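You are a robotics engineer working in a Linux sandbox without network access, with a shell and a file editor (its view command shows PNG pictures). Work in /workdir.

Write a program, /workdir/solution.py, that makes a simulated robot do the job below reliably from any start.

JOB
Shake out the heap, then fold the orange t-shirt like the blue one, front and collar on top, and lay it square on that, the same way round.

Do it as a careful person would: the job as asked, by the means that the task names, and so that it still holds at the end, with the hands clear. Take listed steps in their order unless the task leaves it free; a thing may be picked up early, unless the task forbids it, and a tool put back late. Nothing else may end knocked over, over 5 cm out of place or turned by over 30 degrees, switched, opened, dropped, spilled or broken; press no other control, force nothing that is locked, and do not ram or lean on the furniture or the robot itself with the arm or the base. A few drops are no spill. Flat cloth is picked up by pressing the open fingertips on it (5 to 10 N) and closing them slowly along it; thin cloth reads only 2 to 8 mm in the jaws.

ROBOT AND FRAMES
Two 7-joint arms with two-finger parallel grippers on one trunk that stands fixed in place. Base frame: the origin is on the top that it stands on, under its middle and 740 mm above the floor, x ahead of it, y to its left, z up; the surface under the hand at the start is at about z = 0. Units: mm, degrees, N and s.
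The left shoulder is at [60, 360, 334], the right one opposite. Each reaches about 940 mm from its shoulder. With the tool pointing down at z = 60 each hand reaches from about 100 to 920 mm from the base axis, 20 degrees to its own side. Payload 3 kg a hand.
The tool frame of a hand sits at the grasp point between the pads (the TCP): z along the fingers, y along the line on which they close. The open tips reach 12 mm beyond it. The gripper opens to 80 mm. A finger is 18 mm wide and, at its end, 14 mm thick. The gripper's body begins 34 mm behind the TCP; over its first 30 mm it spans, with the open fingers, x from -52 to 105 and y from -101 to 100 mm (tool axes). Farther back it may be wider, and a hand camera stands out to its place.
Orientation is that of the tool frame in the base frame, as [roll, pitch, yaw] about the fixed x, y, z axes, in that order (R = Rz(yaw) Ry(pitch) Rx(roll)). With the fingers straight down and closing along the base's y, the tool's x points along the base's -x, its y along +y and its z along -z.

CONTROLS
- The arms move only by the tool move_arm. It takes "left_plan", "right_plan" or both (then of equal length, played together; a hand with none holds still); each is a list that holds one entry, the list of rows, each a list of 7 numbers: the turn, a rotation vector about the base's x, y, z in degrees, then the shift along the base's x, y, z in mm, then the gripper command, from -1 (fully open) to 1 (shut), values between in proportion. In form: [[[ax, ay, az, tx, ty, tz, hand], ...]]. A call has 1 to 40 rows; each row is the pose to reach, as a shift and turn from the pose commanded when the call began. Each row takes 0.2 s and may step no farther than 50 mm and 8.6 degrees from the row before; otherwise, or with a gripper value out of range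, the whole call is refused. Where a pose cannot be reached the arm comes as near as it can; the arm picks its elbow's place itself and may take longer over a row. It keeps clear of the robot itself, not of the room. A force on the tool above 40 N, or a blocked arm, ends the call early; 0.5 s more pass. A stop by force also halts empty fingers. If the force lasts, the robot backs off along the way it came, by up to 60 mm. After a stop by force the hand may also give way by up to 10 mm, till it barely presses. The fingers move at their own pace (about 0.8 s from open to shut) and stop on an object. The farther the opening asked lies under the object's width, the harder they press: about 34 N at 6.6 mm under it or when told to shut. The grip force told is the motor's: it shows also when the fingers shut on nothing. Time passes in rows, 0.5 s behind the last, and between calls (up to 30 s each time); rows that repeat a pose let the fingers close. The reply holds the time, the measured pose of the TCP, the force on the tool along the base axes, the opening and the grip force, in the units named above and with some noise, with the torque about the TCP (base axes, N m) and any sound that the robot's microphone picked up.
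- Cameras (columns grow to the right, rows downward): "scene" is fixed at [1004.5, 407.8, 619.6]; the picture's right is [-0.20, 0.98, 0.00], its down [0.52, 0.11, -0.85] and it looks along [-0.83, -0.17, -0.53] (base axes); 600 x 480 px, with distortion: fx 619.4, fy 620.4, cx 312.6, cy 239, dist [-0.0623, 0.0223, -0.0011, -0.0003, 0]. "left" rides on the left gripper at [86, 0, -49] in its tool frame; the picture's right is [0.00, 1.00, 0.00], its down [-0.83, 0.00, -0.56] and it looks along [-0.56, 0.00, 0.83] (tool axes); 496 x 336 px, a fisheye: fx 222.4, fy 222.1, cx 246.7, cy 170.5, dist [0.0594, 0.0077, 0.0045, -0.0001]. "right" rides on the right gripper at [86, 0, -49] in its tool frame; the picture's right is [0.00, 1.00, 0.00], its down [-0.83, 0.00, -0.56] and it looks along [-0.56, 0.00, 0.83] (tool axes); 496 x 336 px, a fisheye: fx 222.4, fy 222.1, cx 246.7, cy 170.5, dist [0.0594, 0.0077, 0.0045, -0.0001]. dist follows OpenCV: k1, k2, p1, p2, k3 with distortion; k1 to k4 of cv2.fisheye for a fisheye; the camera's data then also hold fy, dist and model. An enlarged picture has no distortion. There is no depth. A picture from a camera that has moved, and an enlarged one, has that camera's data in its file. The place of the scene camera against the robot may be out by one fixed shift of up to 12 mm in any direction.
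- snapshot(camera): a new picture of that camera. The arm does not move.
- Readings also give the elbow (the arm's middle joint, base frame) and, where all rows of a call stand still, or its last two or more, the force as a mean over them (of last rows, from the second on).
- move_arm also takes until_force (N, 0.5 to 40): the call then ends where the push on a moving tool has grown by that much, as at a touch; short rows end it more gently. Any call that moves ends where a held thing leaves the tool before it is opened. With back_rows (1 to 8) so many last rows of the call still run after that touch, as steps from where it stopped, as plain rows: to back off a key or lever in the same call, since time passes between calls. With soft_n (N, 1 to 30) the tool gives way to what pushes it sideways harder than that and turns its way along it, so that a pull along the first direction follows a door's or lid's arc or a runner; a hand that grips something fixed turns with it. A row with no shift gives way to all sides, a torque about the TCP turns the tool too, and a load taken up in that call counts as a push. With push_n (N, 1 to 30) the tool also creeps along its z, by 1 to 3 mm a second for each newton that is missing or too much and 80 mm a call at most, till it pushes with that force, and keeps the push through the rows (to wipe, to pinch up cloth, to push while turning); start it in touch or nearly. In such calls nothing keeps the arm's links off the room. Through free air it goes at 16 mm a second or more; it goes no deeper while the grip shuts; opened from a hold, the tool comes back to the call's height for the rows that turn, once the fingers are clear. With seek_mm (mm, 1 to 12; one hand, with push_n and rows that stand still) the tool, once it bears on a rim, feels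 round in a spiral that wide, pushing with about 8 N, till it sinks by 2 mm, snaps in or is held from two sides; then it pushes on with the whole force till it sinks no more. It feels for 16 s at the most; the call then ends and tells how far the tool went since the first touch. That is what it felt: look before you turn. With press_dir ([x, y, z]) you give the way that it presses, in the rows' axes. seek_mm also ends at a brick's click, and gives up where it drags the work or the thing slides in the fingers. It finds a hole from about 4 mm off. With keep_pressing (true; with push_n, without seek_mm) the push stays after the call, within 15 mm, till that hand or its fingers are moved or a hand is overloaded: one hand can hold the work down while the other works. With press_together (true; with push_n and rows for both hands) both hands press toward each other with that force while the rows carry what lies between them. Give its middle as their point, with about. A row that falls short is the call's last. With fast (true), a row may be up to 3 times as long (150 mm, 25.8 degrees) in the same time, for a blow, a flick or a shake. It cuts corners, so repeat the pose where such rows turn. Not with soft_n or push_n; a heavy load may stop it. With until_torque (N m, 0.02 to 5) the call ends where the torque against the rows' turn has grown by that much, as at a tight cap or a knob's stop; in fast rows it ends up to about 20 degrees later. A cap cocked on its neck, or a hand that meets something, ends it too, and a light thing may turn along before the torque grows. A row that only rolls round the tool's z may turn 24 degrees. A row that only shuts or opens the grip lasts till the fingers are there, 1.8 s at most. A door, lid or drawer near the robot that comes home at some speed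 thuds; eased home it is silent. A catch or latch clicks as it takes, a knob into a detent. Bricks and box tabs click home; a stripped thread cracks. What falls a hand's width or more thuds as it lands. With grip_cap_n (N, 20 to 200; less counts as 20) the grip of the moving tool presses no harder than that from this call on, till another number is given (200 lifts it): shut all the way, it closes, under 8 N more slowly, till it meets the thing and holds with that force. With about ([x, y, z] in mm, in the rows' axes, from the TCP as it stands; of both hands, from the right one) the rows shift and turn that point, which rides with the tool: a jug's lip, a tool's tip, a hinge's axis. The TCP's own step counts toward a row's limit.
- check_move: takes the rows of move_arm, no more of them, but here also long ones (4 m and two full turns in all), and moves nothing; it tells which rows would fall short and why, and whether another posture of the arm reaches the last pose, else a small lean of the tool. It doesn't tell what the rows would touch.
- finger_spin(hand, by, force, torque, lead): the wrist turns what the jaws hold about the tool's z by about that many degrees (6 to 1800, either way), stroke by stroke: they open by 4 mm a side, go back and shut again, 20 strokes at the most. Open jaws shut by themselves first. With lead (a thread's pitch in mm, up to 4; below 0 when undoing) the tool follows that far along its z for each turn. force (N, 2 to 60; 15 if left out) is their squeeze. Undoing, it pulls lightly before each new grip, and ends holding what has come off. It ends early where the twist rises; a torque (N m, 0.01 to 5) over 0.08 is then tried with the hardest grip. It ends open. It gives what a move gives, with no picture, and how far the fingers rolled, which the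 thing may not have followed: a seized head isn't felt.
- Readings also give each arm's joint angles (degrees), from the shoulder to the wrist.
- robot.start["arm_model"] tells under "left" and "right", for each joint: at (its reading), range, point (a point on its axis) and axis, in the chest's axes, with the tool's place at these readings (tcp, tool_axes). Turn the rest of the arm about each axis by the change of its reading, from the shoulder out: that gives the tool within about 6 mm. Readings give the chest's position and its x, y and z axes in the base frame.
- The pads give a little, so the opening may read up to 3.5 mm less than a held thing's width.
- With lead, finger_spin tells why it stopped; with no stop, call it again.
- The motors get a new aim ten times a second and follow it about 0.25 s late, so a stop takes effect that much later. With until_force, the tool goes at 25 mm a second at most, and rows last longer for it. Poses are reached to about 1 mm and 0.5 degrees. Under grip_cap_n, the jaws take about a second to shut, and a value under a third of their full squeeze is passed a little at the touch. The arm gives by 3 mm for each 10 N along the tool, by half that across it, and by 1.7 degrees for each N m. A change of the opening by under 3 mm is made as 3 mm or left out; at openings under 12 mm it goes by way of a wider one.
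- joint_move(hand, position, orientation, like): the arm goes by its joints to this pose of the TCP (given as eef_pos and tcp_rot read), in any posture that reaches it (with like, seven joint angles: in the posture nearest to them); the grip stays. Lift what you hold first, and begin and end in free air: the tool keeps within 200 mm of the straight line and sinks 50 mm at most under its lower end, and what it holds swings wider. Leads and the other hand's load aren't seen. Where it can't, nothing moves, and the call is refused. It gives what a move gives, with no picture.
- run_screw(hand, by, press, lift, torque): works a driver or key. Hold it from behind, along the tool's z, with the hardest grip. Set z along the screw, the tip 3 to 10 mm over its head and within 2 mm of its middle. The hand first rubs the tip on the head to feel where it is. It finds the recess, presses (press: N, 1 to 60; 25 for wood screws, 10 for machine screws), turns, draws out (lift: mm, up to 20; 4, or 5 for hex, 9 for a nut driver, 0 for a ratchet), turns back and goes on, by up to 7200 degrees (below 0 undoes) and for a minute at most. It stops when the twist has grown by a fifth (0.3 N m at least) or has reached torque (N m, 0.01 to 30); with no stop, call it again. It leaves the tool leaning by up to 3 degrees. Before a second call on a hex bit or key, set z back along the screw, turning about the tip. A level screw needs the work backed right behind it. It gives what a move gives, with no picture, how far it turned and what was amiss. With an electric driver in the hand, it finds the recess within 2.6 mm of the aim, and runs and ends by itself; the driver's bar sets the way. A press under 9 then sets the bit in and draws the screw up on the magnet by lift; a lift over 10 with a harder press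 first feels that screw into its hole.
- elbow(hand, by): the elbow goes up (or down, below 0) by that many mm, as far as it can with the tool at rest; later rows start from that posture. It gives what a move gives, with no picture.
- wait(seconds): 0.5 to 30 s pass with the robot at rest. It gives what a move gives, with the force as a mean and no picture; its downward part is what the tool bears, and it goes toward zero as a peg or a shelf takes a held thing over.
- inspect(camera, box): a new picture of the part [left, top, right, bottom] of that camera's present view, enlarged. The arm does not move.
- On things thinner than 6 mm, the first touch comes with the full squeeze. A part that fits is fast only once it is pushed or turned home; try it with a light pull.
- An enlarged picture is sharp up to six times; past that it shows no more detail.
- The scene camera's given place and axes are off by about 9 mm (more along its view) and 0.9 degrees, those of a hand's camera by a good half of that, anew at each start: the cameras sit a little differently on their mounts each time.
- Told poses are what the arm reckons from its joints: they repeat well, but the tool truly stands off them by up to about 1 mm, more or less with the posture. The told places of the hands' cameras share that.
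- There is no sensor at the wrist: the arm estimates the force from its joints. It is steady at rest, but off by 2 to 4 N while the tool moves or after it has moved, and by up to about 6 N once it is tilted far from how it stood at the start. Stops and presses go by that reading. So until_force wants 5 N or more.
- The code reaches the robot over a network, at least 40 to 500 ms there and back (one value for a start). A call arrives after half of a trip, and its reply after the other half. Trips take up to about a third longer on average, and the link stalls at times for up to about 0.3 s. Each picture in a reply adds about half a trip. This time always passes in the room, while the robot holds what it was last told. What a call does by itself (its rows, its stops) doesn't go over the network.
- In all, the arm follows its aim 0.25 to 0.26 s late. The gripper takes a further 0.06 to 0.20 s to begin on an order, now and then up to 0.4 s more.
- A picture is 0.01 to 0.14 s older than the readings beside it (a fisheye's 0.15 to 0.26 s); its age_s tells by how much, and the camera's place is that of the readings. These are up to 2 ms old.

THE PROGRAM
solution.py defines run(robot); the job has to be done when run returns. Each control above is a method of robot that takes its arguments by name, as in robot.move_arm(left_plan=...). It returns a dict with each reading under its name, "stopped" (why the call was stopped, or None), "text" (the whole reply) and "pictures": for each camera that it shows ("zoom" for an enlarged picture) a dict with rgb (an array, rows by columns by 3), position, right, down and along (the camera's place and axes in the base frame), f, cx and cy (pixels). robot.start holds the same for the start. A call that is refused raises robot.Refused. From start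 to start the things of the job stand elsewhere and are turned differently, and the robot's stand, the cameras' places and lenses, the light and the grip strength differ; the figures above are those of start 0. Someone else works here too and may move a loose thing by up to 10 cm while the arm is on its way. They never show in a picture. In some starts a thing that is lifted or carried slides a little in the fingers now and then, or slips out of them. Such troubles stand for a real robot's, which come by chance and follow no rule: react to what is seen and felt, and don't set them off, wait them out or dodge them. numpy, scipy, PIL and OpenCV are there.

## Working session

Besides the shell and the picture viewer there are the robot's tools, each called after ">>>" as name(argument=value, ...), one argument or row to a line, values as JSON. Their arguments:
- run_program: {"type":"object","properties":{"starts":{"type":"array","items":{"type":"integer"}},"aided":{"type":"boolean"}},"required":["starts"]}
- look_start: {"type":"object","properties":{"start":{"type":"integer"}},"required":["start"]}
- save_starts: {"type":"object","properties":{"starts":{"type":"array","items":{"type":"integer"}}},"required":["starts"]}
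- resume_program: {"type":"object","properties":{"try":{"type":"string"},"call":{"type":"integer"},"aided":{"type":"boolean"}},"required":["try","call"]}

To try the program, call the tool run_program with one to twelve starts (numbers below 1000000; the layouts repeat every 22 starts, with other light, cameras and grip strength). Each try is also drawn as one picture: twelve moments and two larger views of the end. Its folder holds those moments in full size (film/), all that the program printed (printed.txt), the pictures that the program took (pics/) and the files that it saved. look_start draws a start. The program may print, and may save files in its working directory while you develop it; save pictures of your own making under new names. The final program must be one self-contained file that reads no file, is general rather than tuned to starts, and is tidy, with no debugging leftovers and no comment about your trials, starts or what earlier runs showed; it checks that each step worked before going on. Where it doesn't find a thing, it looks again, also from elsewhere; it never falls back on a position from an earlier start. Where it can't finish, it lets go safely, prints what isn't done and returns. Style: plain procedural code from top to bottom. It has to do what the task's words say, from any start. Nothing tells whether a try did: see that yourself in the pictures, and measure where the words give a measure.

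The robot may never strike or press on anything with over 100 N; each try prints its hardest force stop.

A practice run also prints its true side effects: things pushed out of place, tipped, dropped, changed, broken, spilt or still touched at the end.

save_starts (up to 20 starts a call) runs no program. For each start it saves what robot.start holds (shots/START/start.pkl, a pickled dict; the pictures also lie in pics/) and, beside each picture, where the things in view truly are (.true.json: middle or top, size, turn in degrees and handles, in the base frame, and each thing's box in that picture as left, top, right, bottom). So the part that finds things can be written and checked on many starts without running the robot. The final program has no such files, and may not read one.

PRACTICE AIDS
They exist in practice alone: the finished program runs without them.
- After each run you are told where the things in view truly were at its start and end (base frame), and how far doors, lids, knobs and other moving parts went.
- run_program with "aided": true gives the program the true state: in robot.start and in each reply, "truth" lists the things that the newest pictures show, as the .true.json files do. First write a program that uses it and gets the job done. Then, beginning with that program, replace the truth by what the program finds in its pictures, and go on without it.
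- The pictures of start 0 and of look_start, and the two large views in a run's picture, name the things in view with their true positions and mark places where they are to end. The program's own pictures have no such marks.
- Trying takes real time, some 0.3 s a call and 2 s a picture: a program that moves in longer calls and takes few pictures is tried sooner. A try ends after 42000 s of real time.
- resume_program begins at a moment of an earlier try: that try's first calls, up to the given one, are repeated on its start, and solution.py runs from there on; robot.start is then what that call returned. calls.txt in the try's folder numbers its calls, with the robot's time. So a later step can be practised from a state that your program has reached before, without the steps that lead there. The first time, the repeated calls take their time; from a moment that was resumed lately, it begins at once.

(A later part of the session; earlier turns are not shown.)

```bash
cd /workdir && wc -l dev/parts/*.py dev/hooks.py
```

```text
  117 dev/parts/1_head.py
  176 dev/parts/2_arms.py
  357 dev/parts/3_sight.py
  139 dev/parts/4_cloth.py
  177 dev/parts/5_spread.py
  195 dev/parts/6_fold.py
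  125 dev/hooks.py
 1286 total
```

```bash
cd /workdir && cat dev/parts/1_head.py dev/parts/2_*.py
```

```text
"""Shakes out the orange t-shirt, folds it like the blue one and lays it square on that.

The shirt is passed from tip to tip till it hangs by its sleeves, then laid face down by its hem. Its
sleeves are folded in, it is lifted by the shoulders and laid onto the pile in an S, front and collar
on top. Every step is chosen from a new picture, so a step that failed is simply done again.

Places on the table are complex numbers, x + iy in mm. A frame is a pair (origin, direction).
A pose of a hand is [x, y, z, yaw, lean x, lean y, opening]: at yaw 0 the fingers close along y with
the camera on the robot's side, and the wrist leans by so many degrees toward x and y.
"""
import cv2
import numpy as np
from scipy.optimize import least_squares
from scipy.spatial import ConvexHull
from scipy.spatial.transform import Rotation

HANDS = ("left", "right")
OTHER = {"left": "right", "right": "left"}
SIDE = {"left": 1, "right": -1}
SHOULDER = {"left": 60 + 360j, "right": 60 - 360j}
SHOULDER_Z, UPPER_ARM, FOREARM = 334, 327, 393
CAMERA = np.array([86.0, 0, -49])
PARK = {h: np.array([380, 640 * SIDE[h], 340, -50 * SIDE[h], 0, 0, 80.0]) for h in HANDS}
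# Balls (x, y, z, radius) that enclose a hand, in its tool frame, and the trunk, in the base frame.
HAND_BALLS = np.array([[0, y, -68, 36] for y in (-70, -35, 0, 35, 70)]
                      + [[0, 0, z, r] for z, r in ((-120, 50), (-165, 52), (-207, 58), (-245, 52))]
                      + [[86, 0, -52, 27], [0, 30, -15, 20], [0, -30, -15, 20]], float)
TRUNK_BALLS = np.array([[0, 0, z, 55 if z < 160 else 25] for z in range(30, 800, 55)], float)
# The lowest points of a shut hand, and the way in which they move as it opens.
UNDERSIDE = np.array([[0, -14, 12], [0, 14, 12], [100, 0, -34]] + [[x, y, -36] for x in (-25, 25) for y in (-90, -45, 45, 90)])
JAWS = np.sign(UNDERSIDE) * [0, 1, 0] * (UNDERSIDE[:, 2:] > 0)
# At this height of the tool its fingertips press on thin cloth but just miss the bare table.
PINCH_Z = 13.4

# Half outlines: the real part runs toward the collar, the imaginary part to the side.
TOP = [-13, -1 + 46j, -27 + 100j, -42 + 140j, -58 + 170j]
SLEEVE = [-100 + 218j, -170 + 185j, -168 + 146j]
HEM = [0, 143j, -70 + 143j]
FOLDED = [87, 94 + 43j, 64 + 84j, -84 + 77j, -95]
COLLAR = np.array([70 - 50j, 55 - 39j, 44 - 25j, 38, 44 + 25j, 55 + 39j, 70 + 50j])
FOLD_LINE = 88
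# How far the shirt hangs down from one tip, from two tips and from its hem.
TIP_DROP, TIPS_DROP, HEM_DROP = 420, 290, 346
TIPS_SPAN, HEM_SPAN = 368, 256
ROUNDS = 40

CELL = 2.5
GRID = np.arange(-100, 950, CELL)[:, None] + 1j * np.arange(-850, 850, CELL)

now = {}
scene = {}


# ---------------------------------------------------------------- plane geometry

def unit(v):
    return v / (np.abs(v) + 1e-9)


def heading(degrees):
    return np.exp(1j * np.radians(degrees))


def pair_angle(v):
    """Direction of v in degrees, counted so that 90 (from the right hand to the left) is the middle."""
    return (np.angle(v, deg=True) + 90) % 360 - 90


def over(x):
    return np.maximum(x, 0)


def place(frame, local):
    return frame[0] + frame[1] * local


def local(frame, p):
    return (p - frame[0]) / frame[1]


def in_space(p, z):
    return np.stack(np.broadcast_arrays(np.real(p), np.imag(p), z), -1)


def flat(xy):
    return xy[..., 0] + 1j * xy[..., 1]


def length(v):
    return np.linalg.norm(v, axis=-1, keepdims=True) + 1e-9


def mirrored(half):
    """The whole outline, from the end of one half round to the end of the other."""
    half = np.array(half, complex)
    return np.r_[half[half.imag > 0][::-1].conj(), half]


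def convex_sides(corners):
    sides = ConvexHull(np.c_[corners.real, corners.imag]).equations
    return flat(sides), -sides[:, 2]


def outside(sides, p):
    """How far p lies outside a convex shape (below 0: inside)."""
    return ((np.asarray(p)[..., None] * sides[0].conj()).real - sides[1]).max(-1)


def off_pile(p):
    return outside(convex_sides(place(scene["pile"], mirrored(FOLDED))), p)


def height(p, slope=45):
    """Height of what cloth at p lies on; beside the pile it slopes down to the table."""
    return scene["pile_top"] * np.clip(1 - off_pile(p) / slope, 0, 1)


# ---------------------------------------------------------------- the arms

def pose(p, z, yaw, lean=0, opening=0):
    return np.stack(np.broadcast_arrays(np.real(p), np.imag(p), z, yaw, np.real(lean), np.imag(lean), opening), -1) * 1.0


def lean_of(poses):
    return flat(poses[..., 4:])


def leaning(lean):
    return Rotation.from_rotvec(in_space(1j * lean, 0).reshape(-1, 3), degrees=True)


def tool_axes(poses):
    """The tool's x, y and z as rows."""
    yaw = heading(poses[..., 3])
    upright = np.stack([in_space(-yaw, 0), in_space(1j * yaw, 0), in_space(0 * yaw, -1)], -2)
    return upright @ leaning(lean_of(poses)).inv().as_matrix().reshape(upright.shape)


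def turn_of(poses):
    return Rotation.from_matrix(tool_axes(poses).swapaxes(-1, -2))


def across(v, axis):
    v = v - (v * axis).sum(-1, keepdims=True) * axis
    return v / length(v)


def wrist(h, poses):
    """The wrist's middle and the flange, as seen from the shoulder."""
    slant = heading(abs(lean_of(poses)))
    up = in_space(unit(lean_of(poses)) * slant.imag, slant.real)
    flange = poses[..., :3] + 210 * up - in_space(SHOULDER[h], SHOULDER_Z)
    return flange - 88 * across(flange, up), flange


def leaned(h, poses):
    """The poses, leaning just enough to keep the wrist in easy reach; near the table the jaws stay level."""
    tried = np.repeat(poses[..., None, :], 28, -2)
    radial, yaw, free = flat(tried) - SHOULDER[h], heading(tried[..., 3]), 1.5 * over(tried[..., 2] - 20)
    lean = lean_of(tried) + np.arange(0, 56, 2) * np.where(abs(radial) < 450, unit(unit(radial) + 2), -unit(radial))
    lean = np.clip((lean / yaw).real, -12 - free, 24 + free) + 1j * np.clip((lean / yaw).imag, -free, free)
    tried[..., 4], tried[..., 5] = (lean * yaw).real, (lean * yaw).imag
    middle, flange = wrist(h, tried)
    strain = over(228 - length(middle)[..., 0]) + over(length(middle)[..., 0] - 690) + over(265 - abs(flat(flange)))
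    return np.take_along_axis(tried, strain.round().argmin(-1)[..., None, None], -2)[..., 0, :]


def arm_balls(h, poses):
    w = wrist(h, poses)[0]
    reach = length(w)
    along = (UPPER_ARM**2 + reach**2 - FOREARM**2) / (2 * reach)
    elbow = w / reach * along + across(np.eye(3)[2], w / reach) * np.sqrt(over(UPPER_ARM**2 - along**2))
    links = [elbow + (w - elbow) * k for k in np.linspace(0, 1, 6)] + [elbow * k for k in (0, 0.35, 0.7)]
    links += [0 * w - [0, 0, down] for down in (90, 180, 270)]
    centres = np.concatenate([poses[..., None, :3] + HAND_BALLS[:, :3] @ tool_axes(poses),
                              np.stack(links, -2) + in_space(SHOULDER[h], SHOULDER_Z)], -2)
    return centres, np.r_[HAND_BALLS[:, 3], 84, 84, 80, 76, 70, 66, [70] * 3, 80, 80, 90]


def clearance(a, b):
    apart = np.linalg.norm(a[0][..., :, None, :] - b[0][..., None, :, :], axis=-1)
    return (apart - a[1][:, None] - b[1]).min((-1, -2))


def shut_hands():
    return [h for h in HANDS if now[h][6] == 0]


def room(poses, others=None):
    """The least margin, in mm, of these poses to the arms' limits, the trunk, the pile and each other.

    Unless others tells where it is, a hand without poses is taken to hold still if shut, else to park.
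    """
    others = others or {**PARK, **{h: now[h] for h in shut_hands()}}
    poses = {h: leaned(h, p) for h, p in poses.items()}
    balls = {h: arm_balls(h, poses.get(h, others[h])) for h in HANDS}
    margins = [clearance(balls["left"], balls["right"])]
    for h, p in poses.items():
        middle, flange = wrist(h, p)
        reach = length(middle)[..., 0]
        twist = SIDE[h] * (np.angle(flat(flange), deg=True) - p[..., 3]) - 45
        margins += [2 * (reach - 214), 2 * (706 - reach), 3 * (155 - abs(twist)),
                    clearance(balls[h], (TRUNK_BALLS[:, :3], TRUNK_BALLS[:, 3])) - 8]
        if "pile" in scene:
            low = p[..., None, :3] + (UNDERSIDE + JAWS * p[..., None, 6:] / 2) @ tool_axes(p)
            margins.append(8 * (low[..., 2] - height(flat(low), 5) + 2).min(-1))
    return np.min(np.broadcast_arrays(*margins), 0)


def take_bearings(hands):
    """Takes the measured poses as those from which the next rows are counted."""
    for h in hands:
        side, _, fingers = Rotation.from_euler("xyz", now["reply"][h + "_tcp_rot"], degrees=True).as_matrix().T
        lean = -unit(flat(fingers)) * np.degrees(np.arctan2(abs(flat(fingers)), -fingers[2]))
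        middle = -90 * SIDE[h]
        yaw = middle + np.angle(-flat(leaning(-lean).apply(side)[0]) / heading(middle), deg=True)
        opening = min(now["reply"][h + "_opening"], 80)
        now[h] = np.r_[now["reply"][h + "_eef_pos"], yaw, lean.real, lean.imag, opening * (opening > 20)]


def rows_through(ways, speed):
    """Rows from the present poses through the waypoints, in steps of at most speed mm."""
    stops = {h: np.vstack([now[h], leaned(h, np.array(way, ndmin=2))]) for h, way in ways.items()}
    legs = np.array([np.diff(s, axis=0) for s in stops.values()])
    need = np.maximum(length(legs[..., :3]) / speed, length(legs[..., 3:6]) / (speed / 6))
    counts = np.ceil(need.max(0)[:, 0]).astype(int)
    rows = {}
    for h, s in stops.items():
        rows[h] = np.vstack([np.linspace(a, b, n + 1)[1:] for a, b, n in zip(s, s[1:], counts)])
        rows[h][:, 6] = np.repeat(s[1:, 6], counts)
    return rows


def go(ways, speed=45, may_stop=False, **options):
    """Moves the hands through their waypoints; raises RuntimeError where that does not come off."""
    rows = rows_through(rows_through(ways, speed), speed * 1.08)
    if room(rows, now).min() < min(-8, room({h: now[h] for h in rows}, now) - 2):
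        raise RuntimeError("no room for the move")
    for first in range(0, len(next(iter(rows.values()))), 40):
        plans = {}
        for h in rows:
            part = rows[h][first:first + 40]
            turns = (turn_of(part) * turn_of(now[h]).inv()).as_rotvec(degrees=True)
            plans[h + "_plan"] = [np.c_[turns, part[:, :3] - now[h][:3], 1 - part[:, 6] / 40].tolist()]
        now["reply"] = reply = now["robot"].move_arm(**plans, **options, fast=speed > 45)
        now.update({h: rows[h][:first + 40][-1] for h in rows})
        if reply["stopped"] or any(length(now[h][:3] - reply[h + "_eef_pos"]) > 12 for h in rows):
            take_bearings(rows)
            if not may_stop:
                raise RuntimeError(reply["stopped"] or "a hand fell short")


def arc(h, start, goal):
    """Waypoints that lead round the arm's own shoulder, well above the table."""
    way = np.linspace(start, goal, 4 + int(length((goal - start)[:4])[0] / 60))
    ends = flat(way[[0, -1]]) - SHOULDER[h]
    p = SHOULDER[h] + np.linspace(*abs(ends), len(way)) * np.exp(1j * np.linspace(*np.angle(ends), len(way)))
    return np.vstack([pose(p, np.maximum(way[:, 2], 150), way[:, 3], lean_of(way), goal[6])[1:-1], goal])


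def swing(h, goal):
    """Takes an empty hand to this pose by its joints, with the elbow straight above the arm."""
    w, flange = wrist(h, goal)
    reach, bearing = length(w)[0], np.angle(flat(flange), deg=True)
    raised = np.degrees(np.arcsin(w[2] / reach) + np.arccos((UPPER_ARM**2 + reach**2 - FOREARM**2) / (2 * UPPER_ARM * reach)))
    bend = 206.7 - np.degrees(np.arccos((UPPER_ARM**2 + FOREARM**2 - reach**2) / (2 * UPPER_ARM * FOREARM)))
    joints = np.array([-SIDE[h] * bearing, 75.4 - raised, 0, bend, 0, 104.6 + raised - bend, SIDE[h] * (goal[3] - bearing)])
    try:
        now["reply"] = now["robot"].joint_move(hand=h, position=goal[:3].tolist(), like=joints.tolist(),
                                               orientation=turn_of(goal).as_euler("xyz", degrees=True).tolist())
    except now["robot"].Refused:
        return go({h: arc(h, now[h], goal)}, 100)
    take_bearings([h])
    if length(now[h][:3] - goal[:3]) > 12:
        raise RuntimeError(now["reply"]["stopped"] or "a hand fell short")


def travel(goals):
    """Takes the empty hands to these poses, in an order that keeps them apart. An empty hand with none parks."""
    def merit(order):
        places, least = dict(now), 25
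        for h, goal in order:
            least = min(least, room({h: arc(h, places[h], goal)}, places).min())
            places[h] = goal
        return least - 3 * len(order)

    moves = [(h, leaned(h, goals.get(h, PARK[h]))) for h in HANDS if h not in shut_hands()]
    moves = [(h, goal) for h, goal in moves if length((goal - now[h])[:6]) > 8]
    orders = [moves, moves[::-1]]
    orders += [[(h, PARK[h]) for h, _ in order[-count:]] + order for order in orders for count in (1, 2)]
    for h, goal in max(orders, key=merit):
        swing(h, goal)
```

```bash
cd /workdir && cat dev/parts/3_*.py dev/parts/4_*.py
```

```text
# ---------------------------------------------------------------- seeing

def camera_axes(picture):
    return np.array([picture["right"], picture["down"], picture["along"]], float).T


def corrected(picture):
    """The picture with its camera's place and axes put right."""
    error, axes = scene["camera_error"][HANDS.index(picture["hand"])], camera_axes(picture)
    right, down, along = (axes @ Rotation.from_rotvec(error[3:], degrees=True).as_matrix()).T
    return {**picture, "position": picture["position"] + axes @ error[:3], "right": right, "down": down, "along": along}


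def from_above(picture, z, grid=GRID):
    """The logarithm of a hand camera's colours at the grid's places; nan where it does not see them."""
    x, y, depth = np.moveaxis((in_space(grid, z) - picture["position"]) @ camera_axes(picture), -1, 0)
    angle = np.arctan2(np.hypot(x, y), depth)
    spread = angle * np.polyval([*picture["dist"][3::-1], 1], angle**2) / (np.hypot(x, y) + 1e-9)
    u, v = picture["cx"] + picture["f"] * x * spread, picture["cy"] + picture["fy"] * y * spread
    rgb = cv2.GaussianBlur(picture["rgb"].astype("f4"), (0, 0), 0.6)
    colours = np.log(cv2.remap(rgb, u.astype("f4"), v.astype("f4"), cv2.INTER_LINEAR) + 4)
    above_fingers = v < picture["cy"] + 60
    colours[~(above_fingers & (v > 1) & (u > 1) & (u < rgb.shape[1] - 2) & (angle < 1.02))] = np.nan
    return colours


def warmth(colours):
    return colours[..., 0] - colours[..., 2]


def redness(colours):
    return colours[..., 0] - 1.5 * colours[..., 1] + 0.5 * colours[..., 2]


def disc(mm):
    return cv2.getStructuringElement(cv2.MORPH_ELLIPSE, (2 * round(mm / CELL) + 1,) * 2)


def grown(mask, mm):
    return cv2.dilate(mask.astype("u1"), disc(mm)) > 0


def cleaned(mask, mm):
    return cv2.morphologyEx(mask.astype("u1"), cv2.MORPH_OPEN, disc(mm)) > 0


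def value_at(image, p):
    cell = (np.asarray(p) - GRID[0, 0]) / CELL
    return image[np.clip(np.rint(cell.real).astype(int), 0, GRID.shape[0] - 1),
                 np.clip(np.rint(cell.imag).astype(int), 0, GRID.shape[1] - 1)]


def area(mask):
    return mask.sum() * CELL**2


def blobs(mask):
    """The mask's separate parts with their holes filled, the largest first."""
    contours = cv2.findContours(mask.astype("u1"), cv2.RETR_EXTERNAL, cv2.CHAIN_APPROX_NONE)[0]
    return [cv2.drawContours(np.zeros(mask.shape, "u1"), [c], 0, 1, -1) > 0
            for c in sorted(contours, key=cv2.contourArea, reverse=True)[:4]]


def even_outline(corners, smooth=1):
    """Points about 6 mm apart along a closed polygon, with their outward normals."""
    corners = np.r_[corners, corners[0]]
    way = np.r_[0, np.cumsum(abs(np.diff(corners)))]
    points = np.interp(np.linspace(0, way[-1], max(int(way[-1] / 6), 8), endpoint=False), way, corners)
    normals = unit(np.roll(points, -smooth) - np.roll(points, smooth)) / 1j
    return points, normals * np.sign((points.conj() * normals).real.sum())


def outline(mask):
    contour = max(cv2.findContours(mask.astype("u1"), cv2.RETR_EXTERNAL, cv2.CHAIN_APPROX_NONE)[0], key=len)
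    points, normals = even_outline(GRID[contour[:, 0, 1], contour[:, 0, 0]], 2)
    return points + normals * CELL / 2, normals


def pattern(half):
    """The points and normals of a symmetric piece of outline that is open at its near end."""
    corners = mirrored(half)
    points, normals = even_outline(corners)
    return part_of((points, normals), (abs(points.real - corners[-1].real) > 1) | (abs(points.imag) > corners[-1].imag))


def part_of(edge, chosen):
    return edge[0][chosen], edge[1][chosen]


def misfit(edge, model, frame):
    """Distances between seen points (rows) and model points (columns); large where they face apart."""
    facing = (edge[1][:, None] / (model[1] * frame[1])).real
    return abs(edge[0][:, None] - place(frame, model[0])) + 100 * over(0.85 - facing)


def refine(edge, model, frame):
    """Slides and turns the frame till the model lies on the nearest parts of the seen edge."""
    origin, direction = frame
    for reach in (16, 12, 9, 7, 5, 5):
        distances = misfit(edge, model, (origin, direction))
        nearest, weight = distances.argmin(1), np.exp(-(distances.min(1) / reach) ** 2 / 4)
        points, normals = place((origin, direction), model[0][nearest]), model[1][nearest] * direction
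        pivot = np.average(points, weights=weight + 1e-9)
        slopes = np.c_[normals.real, normals.imag, (1j * (points - pivot) / normals).real / 100] * weight[:, None]
        gaps = ((edge[0] - points) / normals).real * weight
        x, y, turn = np.linalg.solve(slopes.T @ slopes + 0.3 * np.eye(3), slopes.T @ gaps)
        origin = pivot + x + 1j * y + (origin - pivot) * np.exp(1j * turn / 100)
        direction = direction * np.exp(1j * turn / 100)
    return origin, direction


def fits(edge, model, directions, count):
    """Frames in which the model lies on much of the seen edge, found by voting."""
    found, middle = [], edge[0].mean()
    for direction in directions:
        i, j = np.nonzero((edge[1][:, None] / (model[1] * direction)).real > 0.96)
        cells = (edge[0][i] - model[0][j] * direction - middle) / 6 + 100 + 100j
        votes = np.histogram2d(cells.real, cells.imag, 200, [[0, 200]] * 2)[0]
        votes = cv2.GaussianBlur(votes, (0, 0), 1)
        x, y = np.unravel_index(votes.argmax(), votes.shape)
        found.append((votes.max(), middle + 6 * (x - 99.5 + 1j * (y - 99.5)), direction))
    peaks = []
    for _, origin, direction in sorted(found, key=lambda f: -f[0]):
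        if all(abs(origin - o) + 200 * abs(direction - d) > 60 for o, d in peaks):
            peaks.append((origin, direction))
    return [refine(edge, model, frame) for frame in peaks[:count]]


def matched(edge, model, frame, tolerance=8):
    """For each model point, how well (0 to 1) the seen edge runs through it."""
    return np.exp(-(over(misfit(edge, model, frame).min(0) - 3) / tolerance) ** 2)


def grain_matches(pictures):
    """Pairs of rays (two picture numbers, two directions in their cameras) that meet the same wood grain."""
    grains = []
    for picture in pictures:
        colours = from_above(picture, 0)
        wood = (warmth(colours) > 0.35) & (redness(colours) < 0.27)
        grey = np.nan_to_num(colours.mean(-1), nan=4)
        grain = cv2.GaussianBlur(grey, (0, 0), 0.5) - cv2.GaussianBlur(grey, (0, 0), 4)
        grain /= np.sqrt(cv2.GaussianBlur(grain**2, (0, 0), 8) + 1e-4)
        wood &= (abs(GRID.real - 380) < 430) & (abs(GRID.imag) < 680)
        grains.append((np.clip(128 + 45 * grain, 0, 255).astype("u1"), ~grown(~wood, 28)))
    pairs = []
    for i, j in zip(*np.triu_indices(len(pictures), 1)):
        both = (grains[i][1] & grains[j][1]).astype("u1")
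        spots = cv2.goodFeaturesToTrack(grains[i][0], 150, 0.01, 12, mask=both, blockSize=15)
        for u, v in [] if spots is None else spots[:, 0].astype(int):
            window, patch = grains[j][0][v - 21:v + 22, u - 21:u + 22], grains[i][0][v - 13:v + 14, u - 13:u + 14]
            score = cv2.matchTemplate(window, patch, cv2.TM_CCOEFF_NORMED)
            a, b = np.unravel_index(score.argmax(), score.shape)
            if score[a, b] < 0.55 or min(a, b) < 1 or max(a, b) > 15:
                continue
            peak = score[a - 1:a + 2, b - 1:b + 2]
            da, db = np.gradient(peak)
            mixed = (da[1, 2] - da[1, 0]) / 2
            bend = [[np.diff(peak[:, 1], 2)[0], mixed], [mixed, np.diff(peak[1], 2)[0]]]
            if np.linalg.eigvalsh(bend).max() < -0.015:
                shift = CELL * flat([a - 8, b - 8] - np.linalg.solve(bend, [da[1, 1], db[1, 1]]))
                rays = [(in_space(p, 0) - pictures[k]["position"]) @ camera_axes(pictures[k])
                        for k, p in ((i, GRID[v, u]), (j, GRID[v, u] + shift))]
                pairs.append([i, j, *rays[0], *rays[1]])
    return np.array(pairs).reshape(-1, 8)


def calibrate(pictures):
    """Finds how the hand cameras sit on their mounts, so that all pictures agree on the table's grain."""
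    def disagreement(error, pairs, scale):
        scene["camera_error"] = error.reshape(2, 6)
        views = [corrected(p) for p in pictures]
        places, axes = np.array([v["position"] for v in views]), np.array([camera_axes(v) for v in views])
        hits = []
        for k, ray in ((pairs[:, 0].astype(int), pairs[:, 2:5]), (pairs[:, 1].astype(int), pairs[:, 5:])):
            ray = np.einsum("nij,nj->ni", axes[k], ray)
            hits.append(places[k, :2] - ray[:, :2] * places[k, 2:] / ray[:, 2:])
        return np.r_[(hits[0] - hits[1]).ravel() / scale, error / np.tile([4, 4, 6, 0.5, 0.5, 0.5], 2)]

    scene["camera_error"] = np.zeros((2, 6))
    for scale in (3, 1):
        pairs = grain_matches([corrected(p) for p in pictures])
        best = least_squares(disagreement, scene["camera_error"].ravel(), loss="cauchy", args=(pairs, scale))
        scene["camera_error"] = best.x.reshape(2, 6)


def median_seen(views):
    """The median over the views that see a place; 0 where none does."""
    views = np.sort(views, 0)
    count = np.isfinite(views).sum(0, keepdims=True)
    middle = [np.take_along_axis(views, k, 0)[0] for k in (over(count - 1) // 2, count // 2)]
    return np.nan_to_num(np.mean(middle, 0))


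def find_pile(pictures):
    """Finds the blue shirt, its height from the pictures' parallax and its collar from outline and seam."""
    model, guess = even_outline(mirrored(FOLDED)), 30
    views = [from_above(p, guess) for p in pictures]
    best = (0.6, None)
    for blob in blobs(cleaned(median_seen([warmth(v) for v in views]) < -0.1, 10)):
        edge = outline(blob)
        for frame in fits(edge, model, heading(np.arange(0, 360, 5)), 1):
            best = max(best, (matched(edge, model, frame).mean(), blob), key=lambda b: b[0])
    if best[1] is None:
        return False
    near = grown(best[1], 25)
    whole = [k for k, v in enumerate(views) if np.isfinite(v[near]).all()
             and 0.85 < area(near & (warmth(v) < -0.1)) / area(best[1]) < 1.2]
    if not whole:
        return False
    slopes, places = [[0, 0, 0.05]], [0.05 * guess]
    for k in whole:
        middle, eye = GRID[near & (warmth(views[k]) < -0.1)].mean(), np.array(pictures[k]["position"])
        lean = (flat(eye) - middle) / (eye[2] - guess)
        slopes += [[1, 0, -lean.real], [0, 1, -lean.imag]]
        places += [(middle - lean * guess).real, (middle - lean * guess).imag]
    x, y, z = np.linalg.lstsq(slopes, places, rcond=None)[0]
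    scene["pile_top"] = z + 13
    colours = median_seen([from_above(pictures[k], z + 8) for k in whole])
    edge = outline(blobs(cleaned(near & (warmth(colours) < -0.1), 10))[0])
    grey = cv2.GaussianBlur(colours.mean(-1), (0, 0), 1)

    def likeness(frame):
        seam = value_at(grey, place(frame, COLLAR - 14)) - value_at(grey, place(frame, COLLAR))
        return matched(edge, model, frame, 4).mean() + 3 * np.median(seam)

    first = fits(edge, model, heading(np.arange(0, 360, 5)), 1)[0]
    scene["pile"] = max((refine(edge, model, (x + 1j * y, first[1] * 1j**k)) for k in range(4)), key=likeness)
    return True


def find_table(pictures):
    """Finds the table's four edges. One that does not show clearly is put just beyond what stands on it."""
    slopes = []
    for colours in (from_above(p, 0) for p in pictures):
        tints = cv2.GaussianBlur(np.dstack([warmth(colours), 2 * redness(colours), colours.mean(-1) / 2]), (0, 0), 1.3)
        slopes.append(np.gradient(tints, CELL, axis=(0, 1)))
    slope = flat(np.moveaxis(median_seen(slopes), 0, -1))
    strength = length(abs(slope))[..., 0]
    steep = strength > 0.002
    weight = np.minimum(strength[steep] / 0.006, 1) * CELL**2 / 12
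    slope, points = slope[steep] / strength[steep][:, None], GRID[steep]
    standing = np.r_[list(SHOULDER.values()), place(scene["pile"], mirrored(FOLDED))]

    def edge_toward(normal):
        nearest = (standing / normal).real.max()
        beyond = (points / normal).real - nearest
        square_on = ((slope / normal).real ** 2).sum(1) ** 2
        lengths = np.bincount((beyond[beyond > 0] / 4).astype(int), (weight * square_on)[beyond > 0], 400)
        lengths = np.convolve(lengths, np.ones(3), "same") - np.convolve(lengths, np.ones(21) / 7, "same")
        return lengths.max(), nearest + (4 * lengths.argmax() + 2 if lengths.max() > 280 else 45)

    def sides(angle):
        return np.array([edge_toward(heading(angle) * 1j**k) for k in range(4)])

    angle = max(np.arange(0, 90, 1.5), key=lambda a: sides(a)[:, 0].sum())
    angle = max(angle + np.arange(-1, 1.1, 0.5), key=lambda a: sides(a)[:, 0].sum())
    scene["table"] = heading(angle) * 1j ** np.arange(4), sides(angle)[:, 1]


def follow_pile(pictures):
    """Keeps the pile's place up to date from as much of its edge as shows."""
    points, normals = [], []
    for picture in pictures:
        colours = from_above(picture, scene["pile_top"] - 5)
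        blue = cleaned((warmth(colours) < -0.1) & (abs(GRID - scene["pile"][0]) < 260), 5)
        blue &= outside(scene["table"], GRID) < 20
        for blob in blobs(blue):
            p, n = outline(blob)
            beside = value_at(colours, p + 9 * n)
            free = (redness(beside) < scene["wood"] + 0.1) & (warmth(beside) > 0.5) & (area(blob) > 1500)
            points, normals = np.r_[points, p[free]], np.r_[normals, n[free]]
    if len(points) > 40:
        edge, model = (points, normals), even_outline(mirrored(FOLDED))
        frames = fits(edge, model, scene["pile"][1] * heading(np.arange(-40, 41, 5)), 1)
        frames.append(refine(edge, model, scene["pile"]))
        shares = [matched(edge, model, frame, 4).mean() for frame in frames]
        if max(shares) > 0.45:
            scene["pile"] = frames[int(shares[1] > shares[0] - 0.1)]


def find_shirt(colours):
    """What a view from above shows of the orange shirt, or None."""
    on_table = (outside(scene["table"], GRID) < -3) & (abs(GRID) > 70)
    for h in HANDS:
        on_table &= abs(GRID - SHOULDER[h]) > 105
    red, warm = (cv2.GaussianBlur(tint(colours), (0, 0), 0.7) for tint in (redness, warmth))
    wood = on_table & (warm > 0.5) & (red < 0.27)
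    if area(wood) < 5000:
        return None
    scene["wood"] = np.median(red[wood])
    orange = cleaned(on_table & (red > scene["wood"] + 0.125) & (warm > red + 0.33), 2.5)
    parts = blobs(orange)
    if not parts or area(parts[0]) < 4000:
        return None
    pale = cleaned((warm < 0.55) & (warm > -0.05) & ~grown(warm < -0.2, 8), 4)
    near = grown(parts[0], 40)
    pale &= near & (outside(convex_sides(GRID[orange & near]), GRID) < 0)
    mask = blobs(orange | grown(pale, 4))[0]
    return {"mask": mask, "edge": outline(mask), "print": GRID[pale & mask], "middle": GRID[mask].mean(),
            "whole": np.isfinite(red[grown(mask, 10)]).all()}


def eye(p, z, yaw, tilt=22):
    """The pose that puts a hand's camera at this place, looking nearly straight down."""
    poses = pose(p, z, yaw, tilt * heading(yaw), 80)
    poses[..., :3] -= CAMERA @ tool_axes(poses)
    return poses


def snap(hands):
    now["robot"].wait(seconds=0.5)
    return [{**now["robot"].snapshot(camera=h)["pictures"][h], "hand": h} for h in hands]


def survey(turn=0):
    """Looks over the whole table from six places; gives the middle of the orange shirt, or None."""
    pictures = []
    for p, z, yaw, tilt in ((400 + 200j, 620, 0, 22), (430 + 400j, 500, -80, 22), (520 + 230j, 520, -165, 30)):
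        travel({h: eye(p.real + 1j * SIDE[h] * (p.imag + 2 * turn), z, SIDE[h] * (yaw + turn), tilt) for h in HANDS})
        pictures += snap(HANDS)
    calibrate(pictures)
    pictures = [corrected(p) for p in pictures]
    if not find_pile(pictures):
        return None
    find_table(pictures)
    shirt = find_shirt(median_seen([from_above(p, 4) for p in pictures]))
    return shirt and shirt["middle"]


def glance(p, z=520):
    """Looks down on p with an empty hand; gives what shows of the shirt, or None."""
    choices = []
    for h in HANDS:
        if h not in shut_hands():
            poses = eye(p, z, -90 * SIDE[h] + np.arange(-120, 121, 15))
            effort = abs(poses[:, 3] - now[h][3]) + abs(p - SHOULDER[h]) - 30 * np.minimum(room({h: poses}), 25)
            effort += 40 * abs(lean_of(leaned(h, poses)) - lean_of(poses))
            choices.append((effort.min(), h, poses[effort.argmin()]))
    _, h, goal = min(choices, key=lambda c: c[0])
    travel({h: goal})
    picture = corrected(snap([h])[0])
    follow_pile([picture])
    shirt = find_shirt(from_above(picture, height(GRID) + 4))
    if shirt:
        scene["shirt"] = shirt["middle"]
    return shirt


def look():
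    """Looks at the shirt where it is thought to lie, and again till all of it is in view."""
    for z in (540, 580, 620):
        shirt = glance(scene["shirt"], z)
        if shirt and shirt["whole"]:
            break
    return shirt


# ---------------------------------------------------------------- handling cloth

def holding(hands, middle, z, angle, span=0):
    """Poses of shut hands that stand span apart along angle, with their cameras outward."""
    poses = {}
    for h in hands:
        outward = SIDE[h] * heading(angle)
        p = middle + outward * span / 2
        lean = outward * (len(hands) == 2) * (np.asarray(span) < 200) * np.clip((abs(p - SHOULDER[h]) - 390) / 8, 0, 10)
        poses[h] = pose(p, np.maximum(z, height(p, 5) + 22), angle - 90 - 90 * SIDE[h], lean)
    return poses


def descent(h, grip, opening, inward, levels):
    """Poses so far above a pinch, with the jaws open and the finger on the inward side over the grip."""
    p = flat(grip) - inward * opening / 2
    lean = lean_of(leaned(h, pose(p, PINCH_Z, grip[..., 3], lean_of(grip))))
    z = PINCH_Z + 0.15 * abs(lean) + scene["pile_top"] * (off_pile(p) < -5)
    return pose(p[..., None], z[..., None] + levels, grip[..., 3:4], lean[..., None], opening)


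def pinch_room(grips, opening, inward=0):
    return room({h: descent(h, grip, opening, inward, [135, 60, 0]) for h, grip in grips.items()}).min(-1)


def holds(h, least=0.7):
    return h in shut_hands() and least < now["reply"][h + "_opening"]


def check_hold(hands):
    for h in hands:
        if not holds(h):
            raise RuntimeError(f"the {h} hand holds no cloth")


def pinch(grips, opening, inward=0, least=1.5):
    """Presses the open fingertips on the cloth and shuts them slowly; the one on the inward side stands still."""
    above = {h: descent(h, grip, opening, inward, [135, 42]) for h, grip in grips.items()}
    aside = {h: flat(grip) - np.mean([flat(g) for g in grips.values()]) for h, grip in grips.items()}
    travel({h: way[0] + pose(unit(aside[h]) * over(150 - abs(aside[h])), 0, 0) for h, way in above.items()})
    go(above, 100)
    gaps = np.r_[np.linspace(opening, 12, 5), 0, 0]
    for h, grip in grips.items():
        way = descent(h, grip, opening, inward, [25, 20, 15, 10, 6, 4, 2])
        for deeper in (0, 0.6, 1.2):
            go({h: way}, may_stop=True, until_force=12)
            z = max(way[-1, 2] - 2, now["reply"][h + "_eef_pos"][2] - 2.2) - deeper
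            go({h: pose(flat(grip) - inward * gaps / 2, z + (gaps == 0), grip[3], lean_of(way[-1]), gaps)}, may_stop=True)
            if holds(h, least):
                break
            go({h: pose(flat(now[h]), now[h][2] + np.array([4, 4, 4]), grip[3], lean_of(now[h]), opening)})
    check_hold(grips)


def let_go(hands, toward, opening, stroke=0, climb=0):
    """Opens with one finger standing still, strokes the cloth's edge flat and rises."""
    shifts = toward * (opening * np.array([0.25] + [0.5] * 6) + stroke * np.array([0, 0, 0, 0.5, 1, 1, 1]))
    rises = np.array([0, 0, 0, climb / 2, climb, 50, 110])
    gaps = opening * np.array([0.5] + [1] * 6)
    keep = [0, 1, 2, 3, 4, 5, 6] if stroke > 20 else [0, 1, 2, 4, 5, 6] if stroke else [0, 1, 2, 5, 6]
    go({h: pose(flat(now[h]) + shifts, now[h][2] + rises, now[h][3], lean_of(now[h]), gaps)[keep] for h in hands})


def set_down(hands):
    """Lowers what these hands hold, opens them and lifts them clear."""
    ways = {}
    for h in hands:
        low = min(now[h][2], height(flat(now[h])) + 45)
        ways[h] = pose(flat(now[h]), low + np.array([0, 0, 0, 0, 110]), now[h][3], 0, np.array([0, 34, 34, 34, 34]))
    go(ways)


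def lift(goals, speed):
    """Peels the held shirt off the table and takes it to these poses."""
    start, end = (np.mean([flat(poses[h]) for h in goals]) for poses in (now, goals))
    share = np.array([0.05, 0.3, 0.8, 1])
    detour = (scene["shirt"] - start) * np.array([0.08, 0.3, 0.4, 0]) - (end - start) * share * (share < 1)
    ways = {}
    for h, goal in goals.items():
        ways[h] = now[h] + np.outer(share, goal - now[h])
        ways[h][:, :3] += in_space(detour, (goal[2] - now[h][2]) * np.array([0.1, 0.2, 0.2, 0]))
    go(ways, speed)
    check_hold(goals)


def recover(keep_hold):
    """After a hitch: opens the hands and lifts them clear. One that holds the shirt up may keep it."""
    now["reply"] = now["robot"].wait(seconds=0.5)
    take_bearings(HANDS)
    keeper = [h for h in HANDS if keep_hold and holds(h) and now[h][2] > 120][:1]
    for h in HANDS:
        try:
            if h in keeper:
                scene["shirt"] = flat(now[h])
            elif holds(h) and not keeper:
                set_down([h])
            elif now[h][6] == 0 or now[h][2] < 120:
                go({h: pose(flat(now[h]), np.maximum(now[h][2], [0, 0, 0, 150]), now[h][3], lean_of(now[h]), 34)})
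        except (RuntimeError, now["robot"].Refused) as hitch:
            print("while letting go:", hitch)


# ---------------------------------------------------------------- choosing places

def awkward(h, p):
    """How hard it is for this hand to work at p."""
    reach = abs(p - SHOULDER[h])
    cramped = over(310 - reach) + 2 * over(280 - reach) + 3 * over(260 - abs(p - SHOULDER[OTHER[h]]))
    return cramped + over(reach - 680) + over(170 - np.real(p))


def pair_cost(frame, spot):
    """How hard it is to work with the left hand at this spot of the frame and the right one opposite."""
    askew = abs(np.angle(frame[1], deg=True))
    return awkward("left", place(frame, spot)) + awkward("right", place(frame, np.conj(spot))) + askew / 4


def crowding(frame, half):
    """How far a cloth of this half outline would reach onto the pile, against the arms or over the table's edge."""
    free = [off_pile(GRID) - 15, -outside(scene["table"], GRID) - 5] + [abs(GRID - s) - 105 for s in SHOULDER.values()]
    rim = even_outline(mirrored(half))[0]
    points = place((frame[0][:, None], frame[1][:, None]), np.r_[rim[::4], (rim[::12] + rim.mean()) / 2])
    return over(-value_at(np.min(free, 0), points)).max(1)


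def spots(xs, ys, angles, lengths=0):
    """Every combination of a place, a direction and a length."""
    return [a.ravel() for a in np.meshgrid(xs[:, None] + 1j * ys, heading(angles), lengths)]


def cheapest(cost, margin):
    """The index of the cheapest candidate that leaves the arms room (margin gives that)."""
    for chunk in np.argsort(cost)[:1600].reshape(-1, 40):
        spare = margin(chunk)
        if spare.max() > 6:
            return chunk[np.argmin(cost[chunk] + over(20 - spare) + 1e4 * (spare <= 6))]
    raise RuntimeError("no room to lay the shirt")
```

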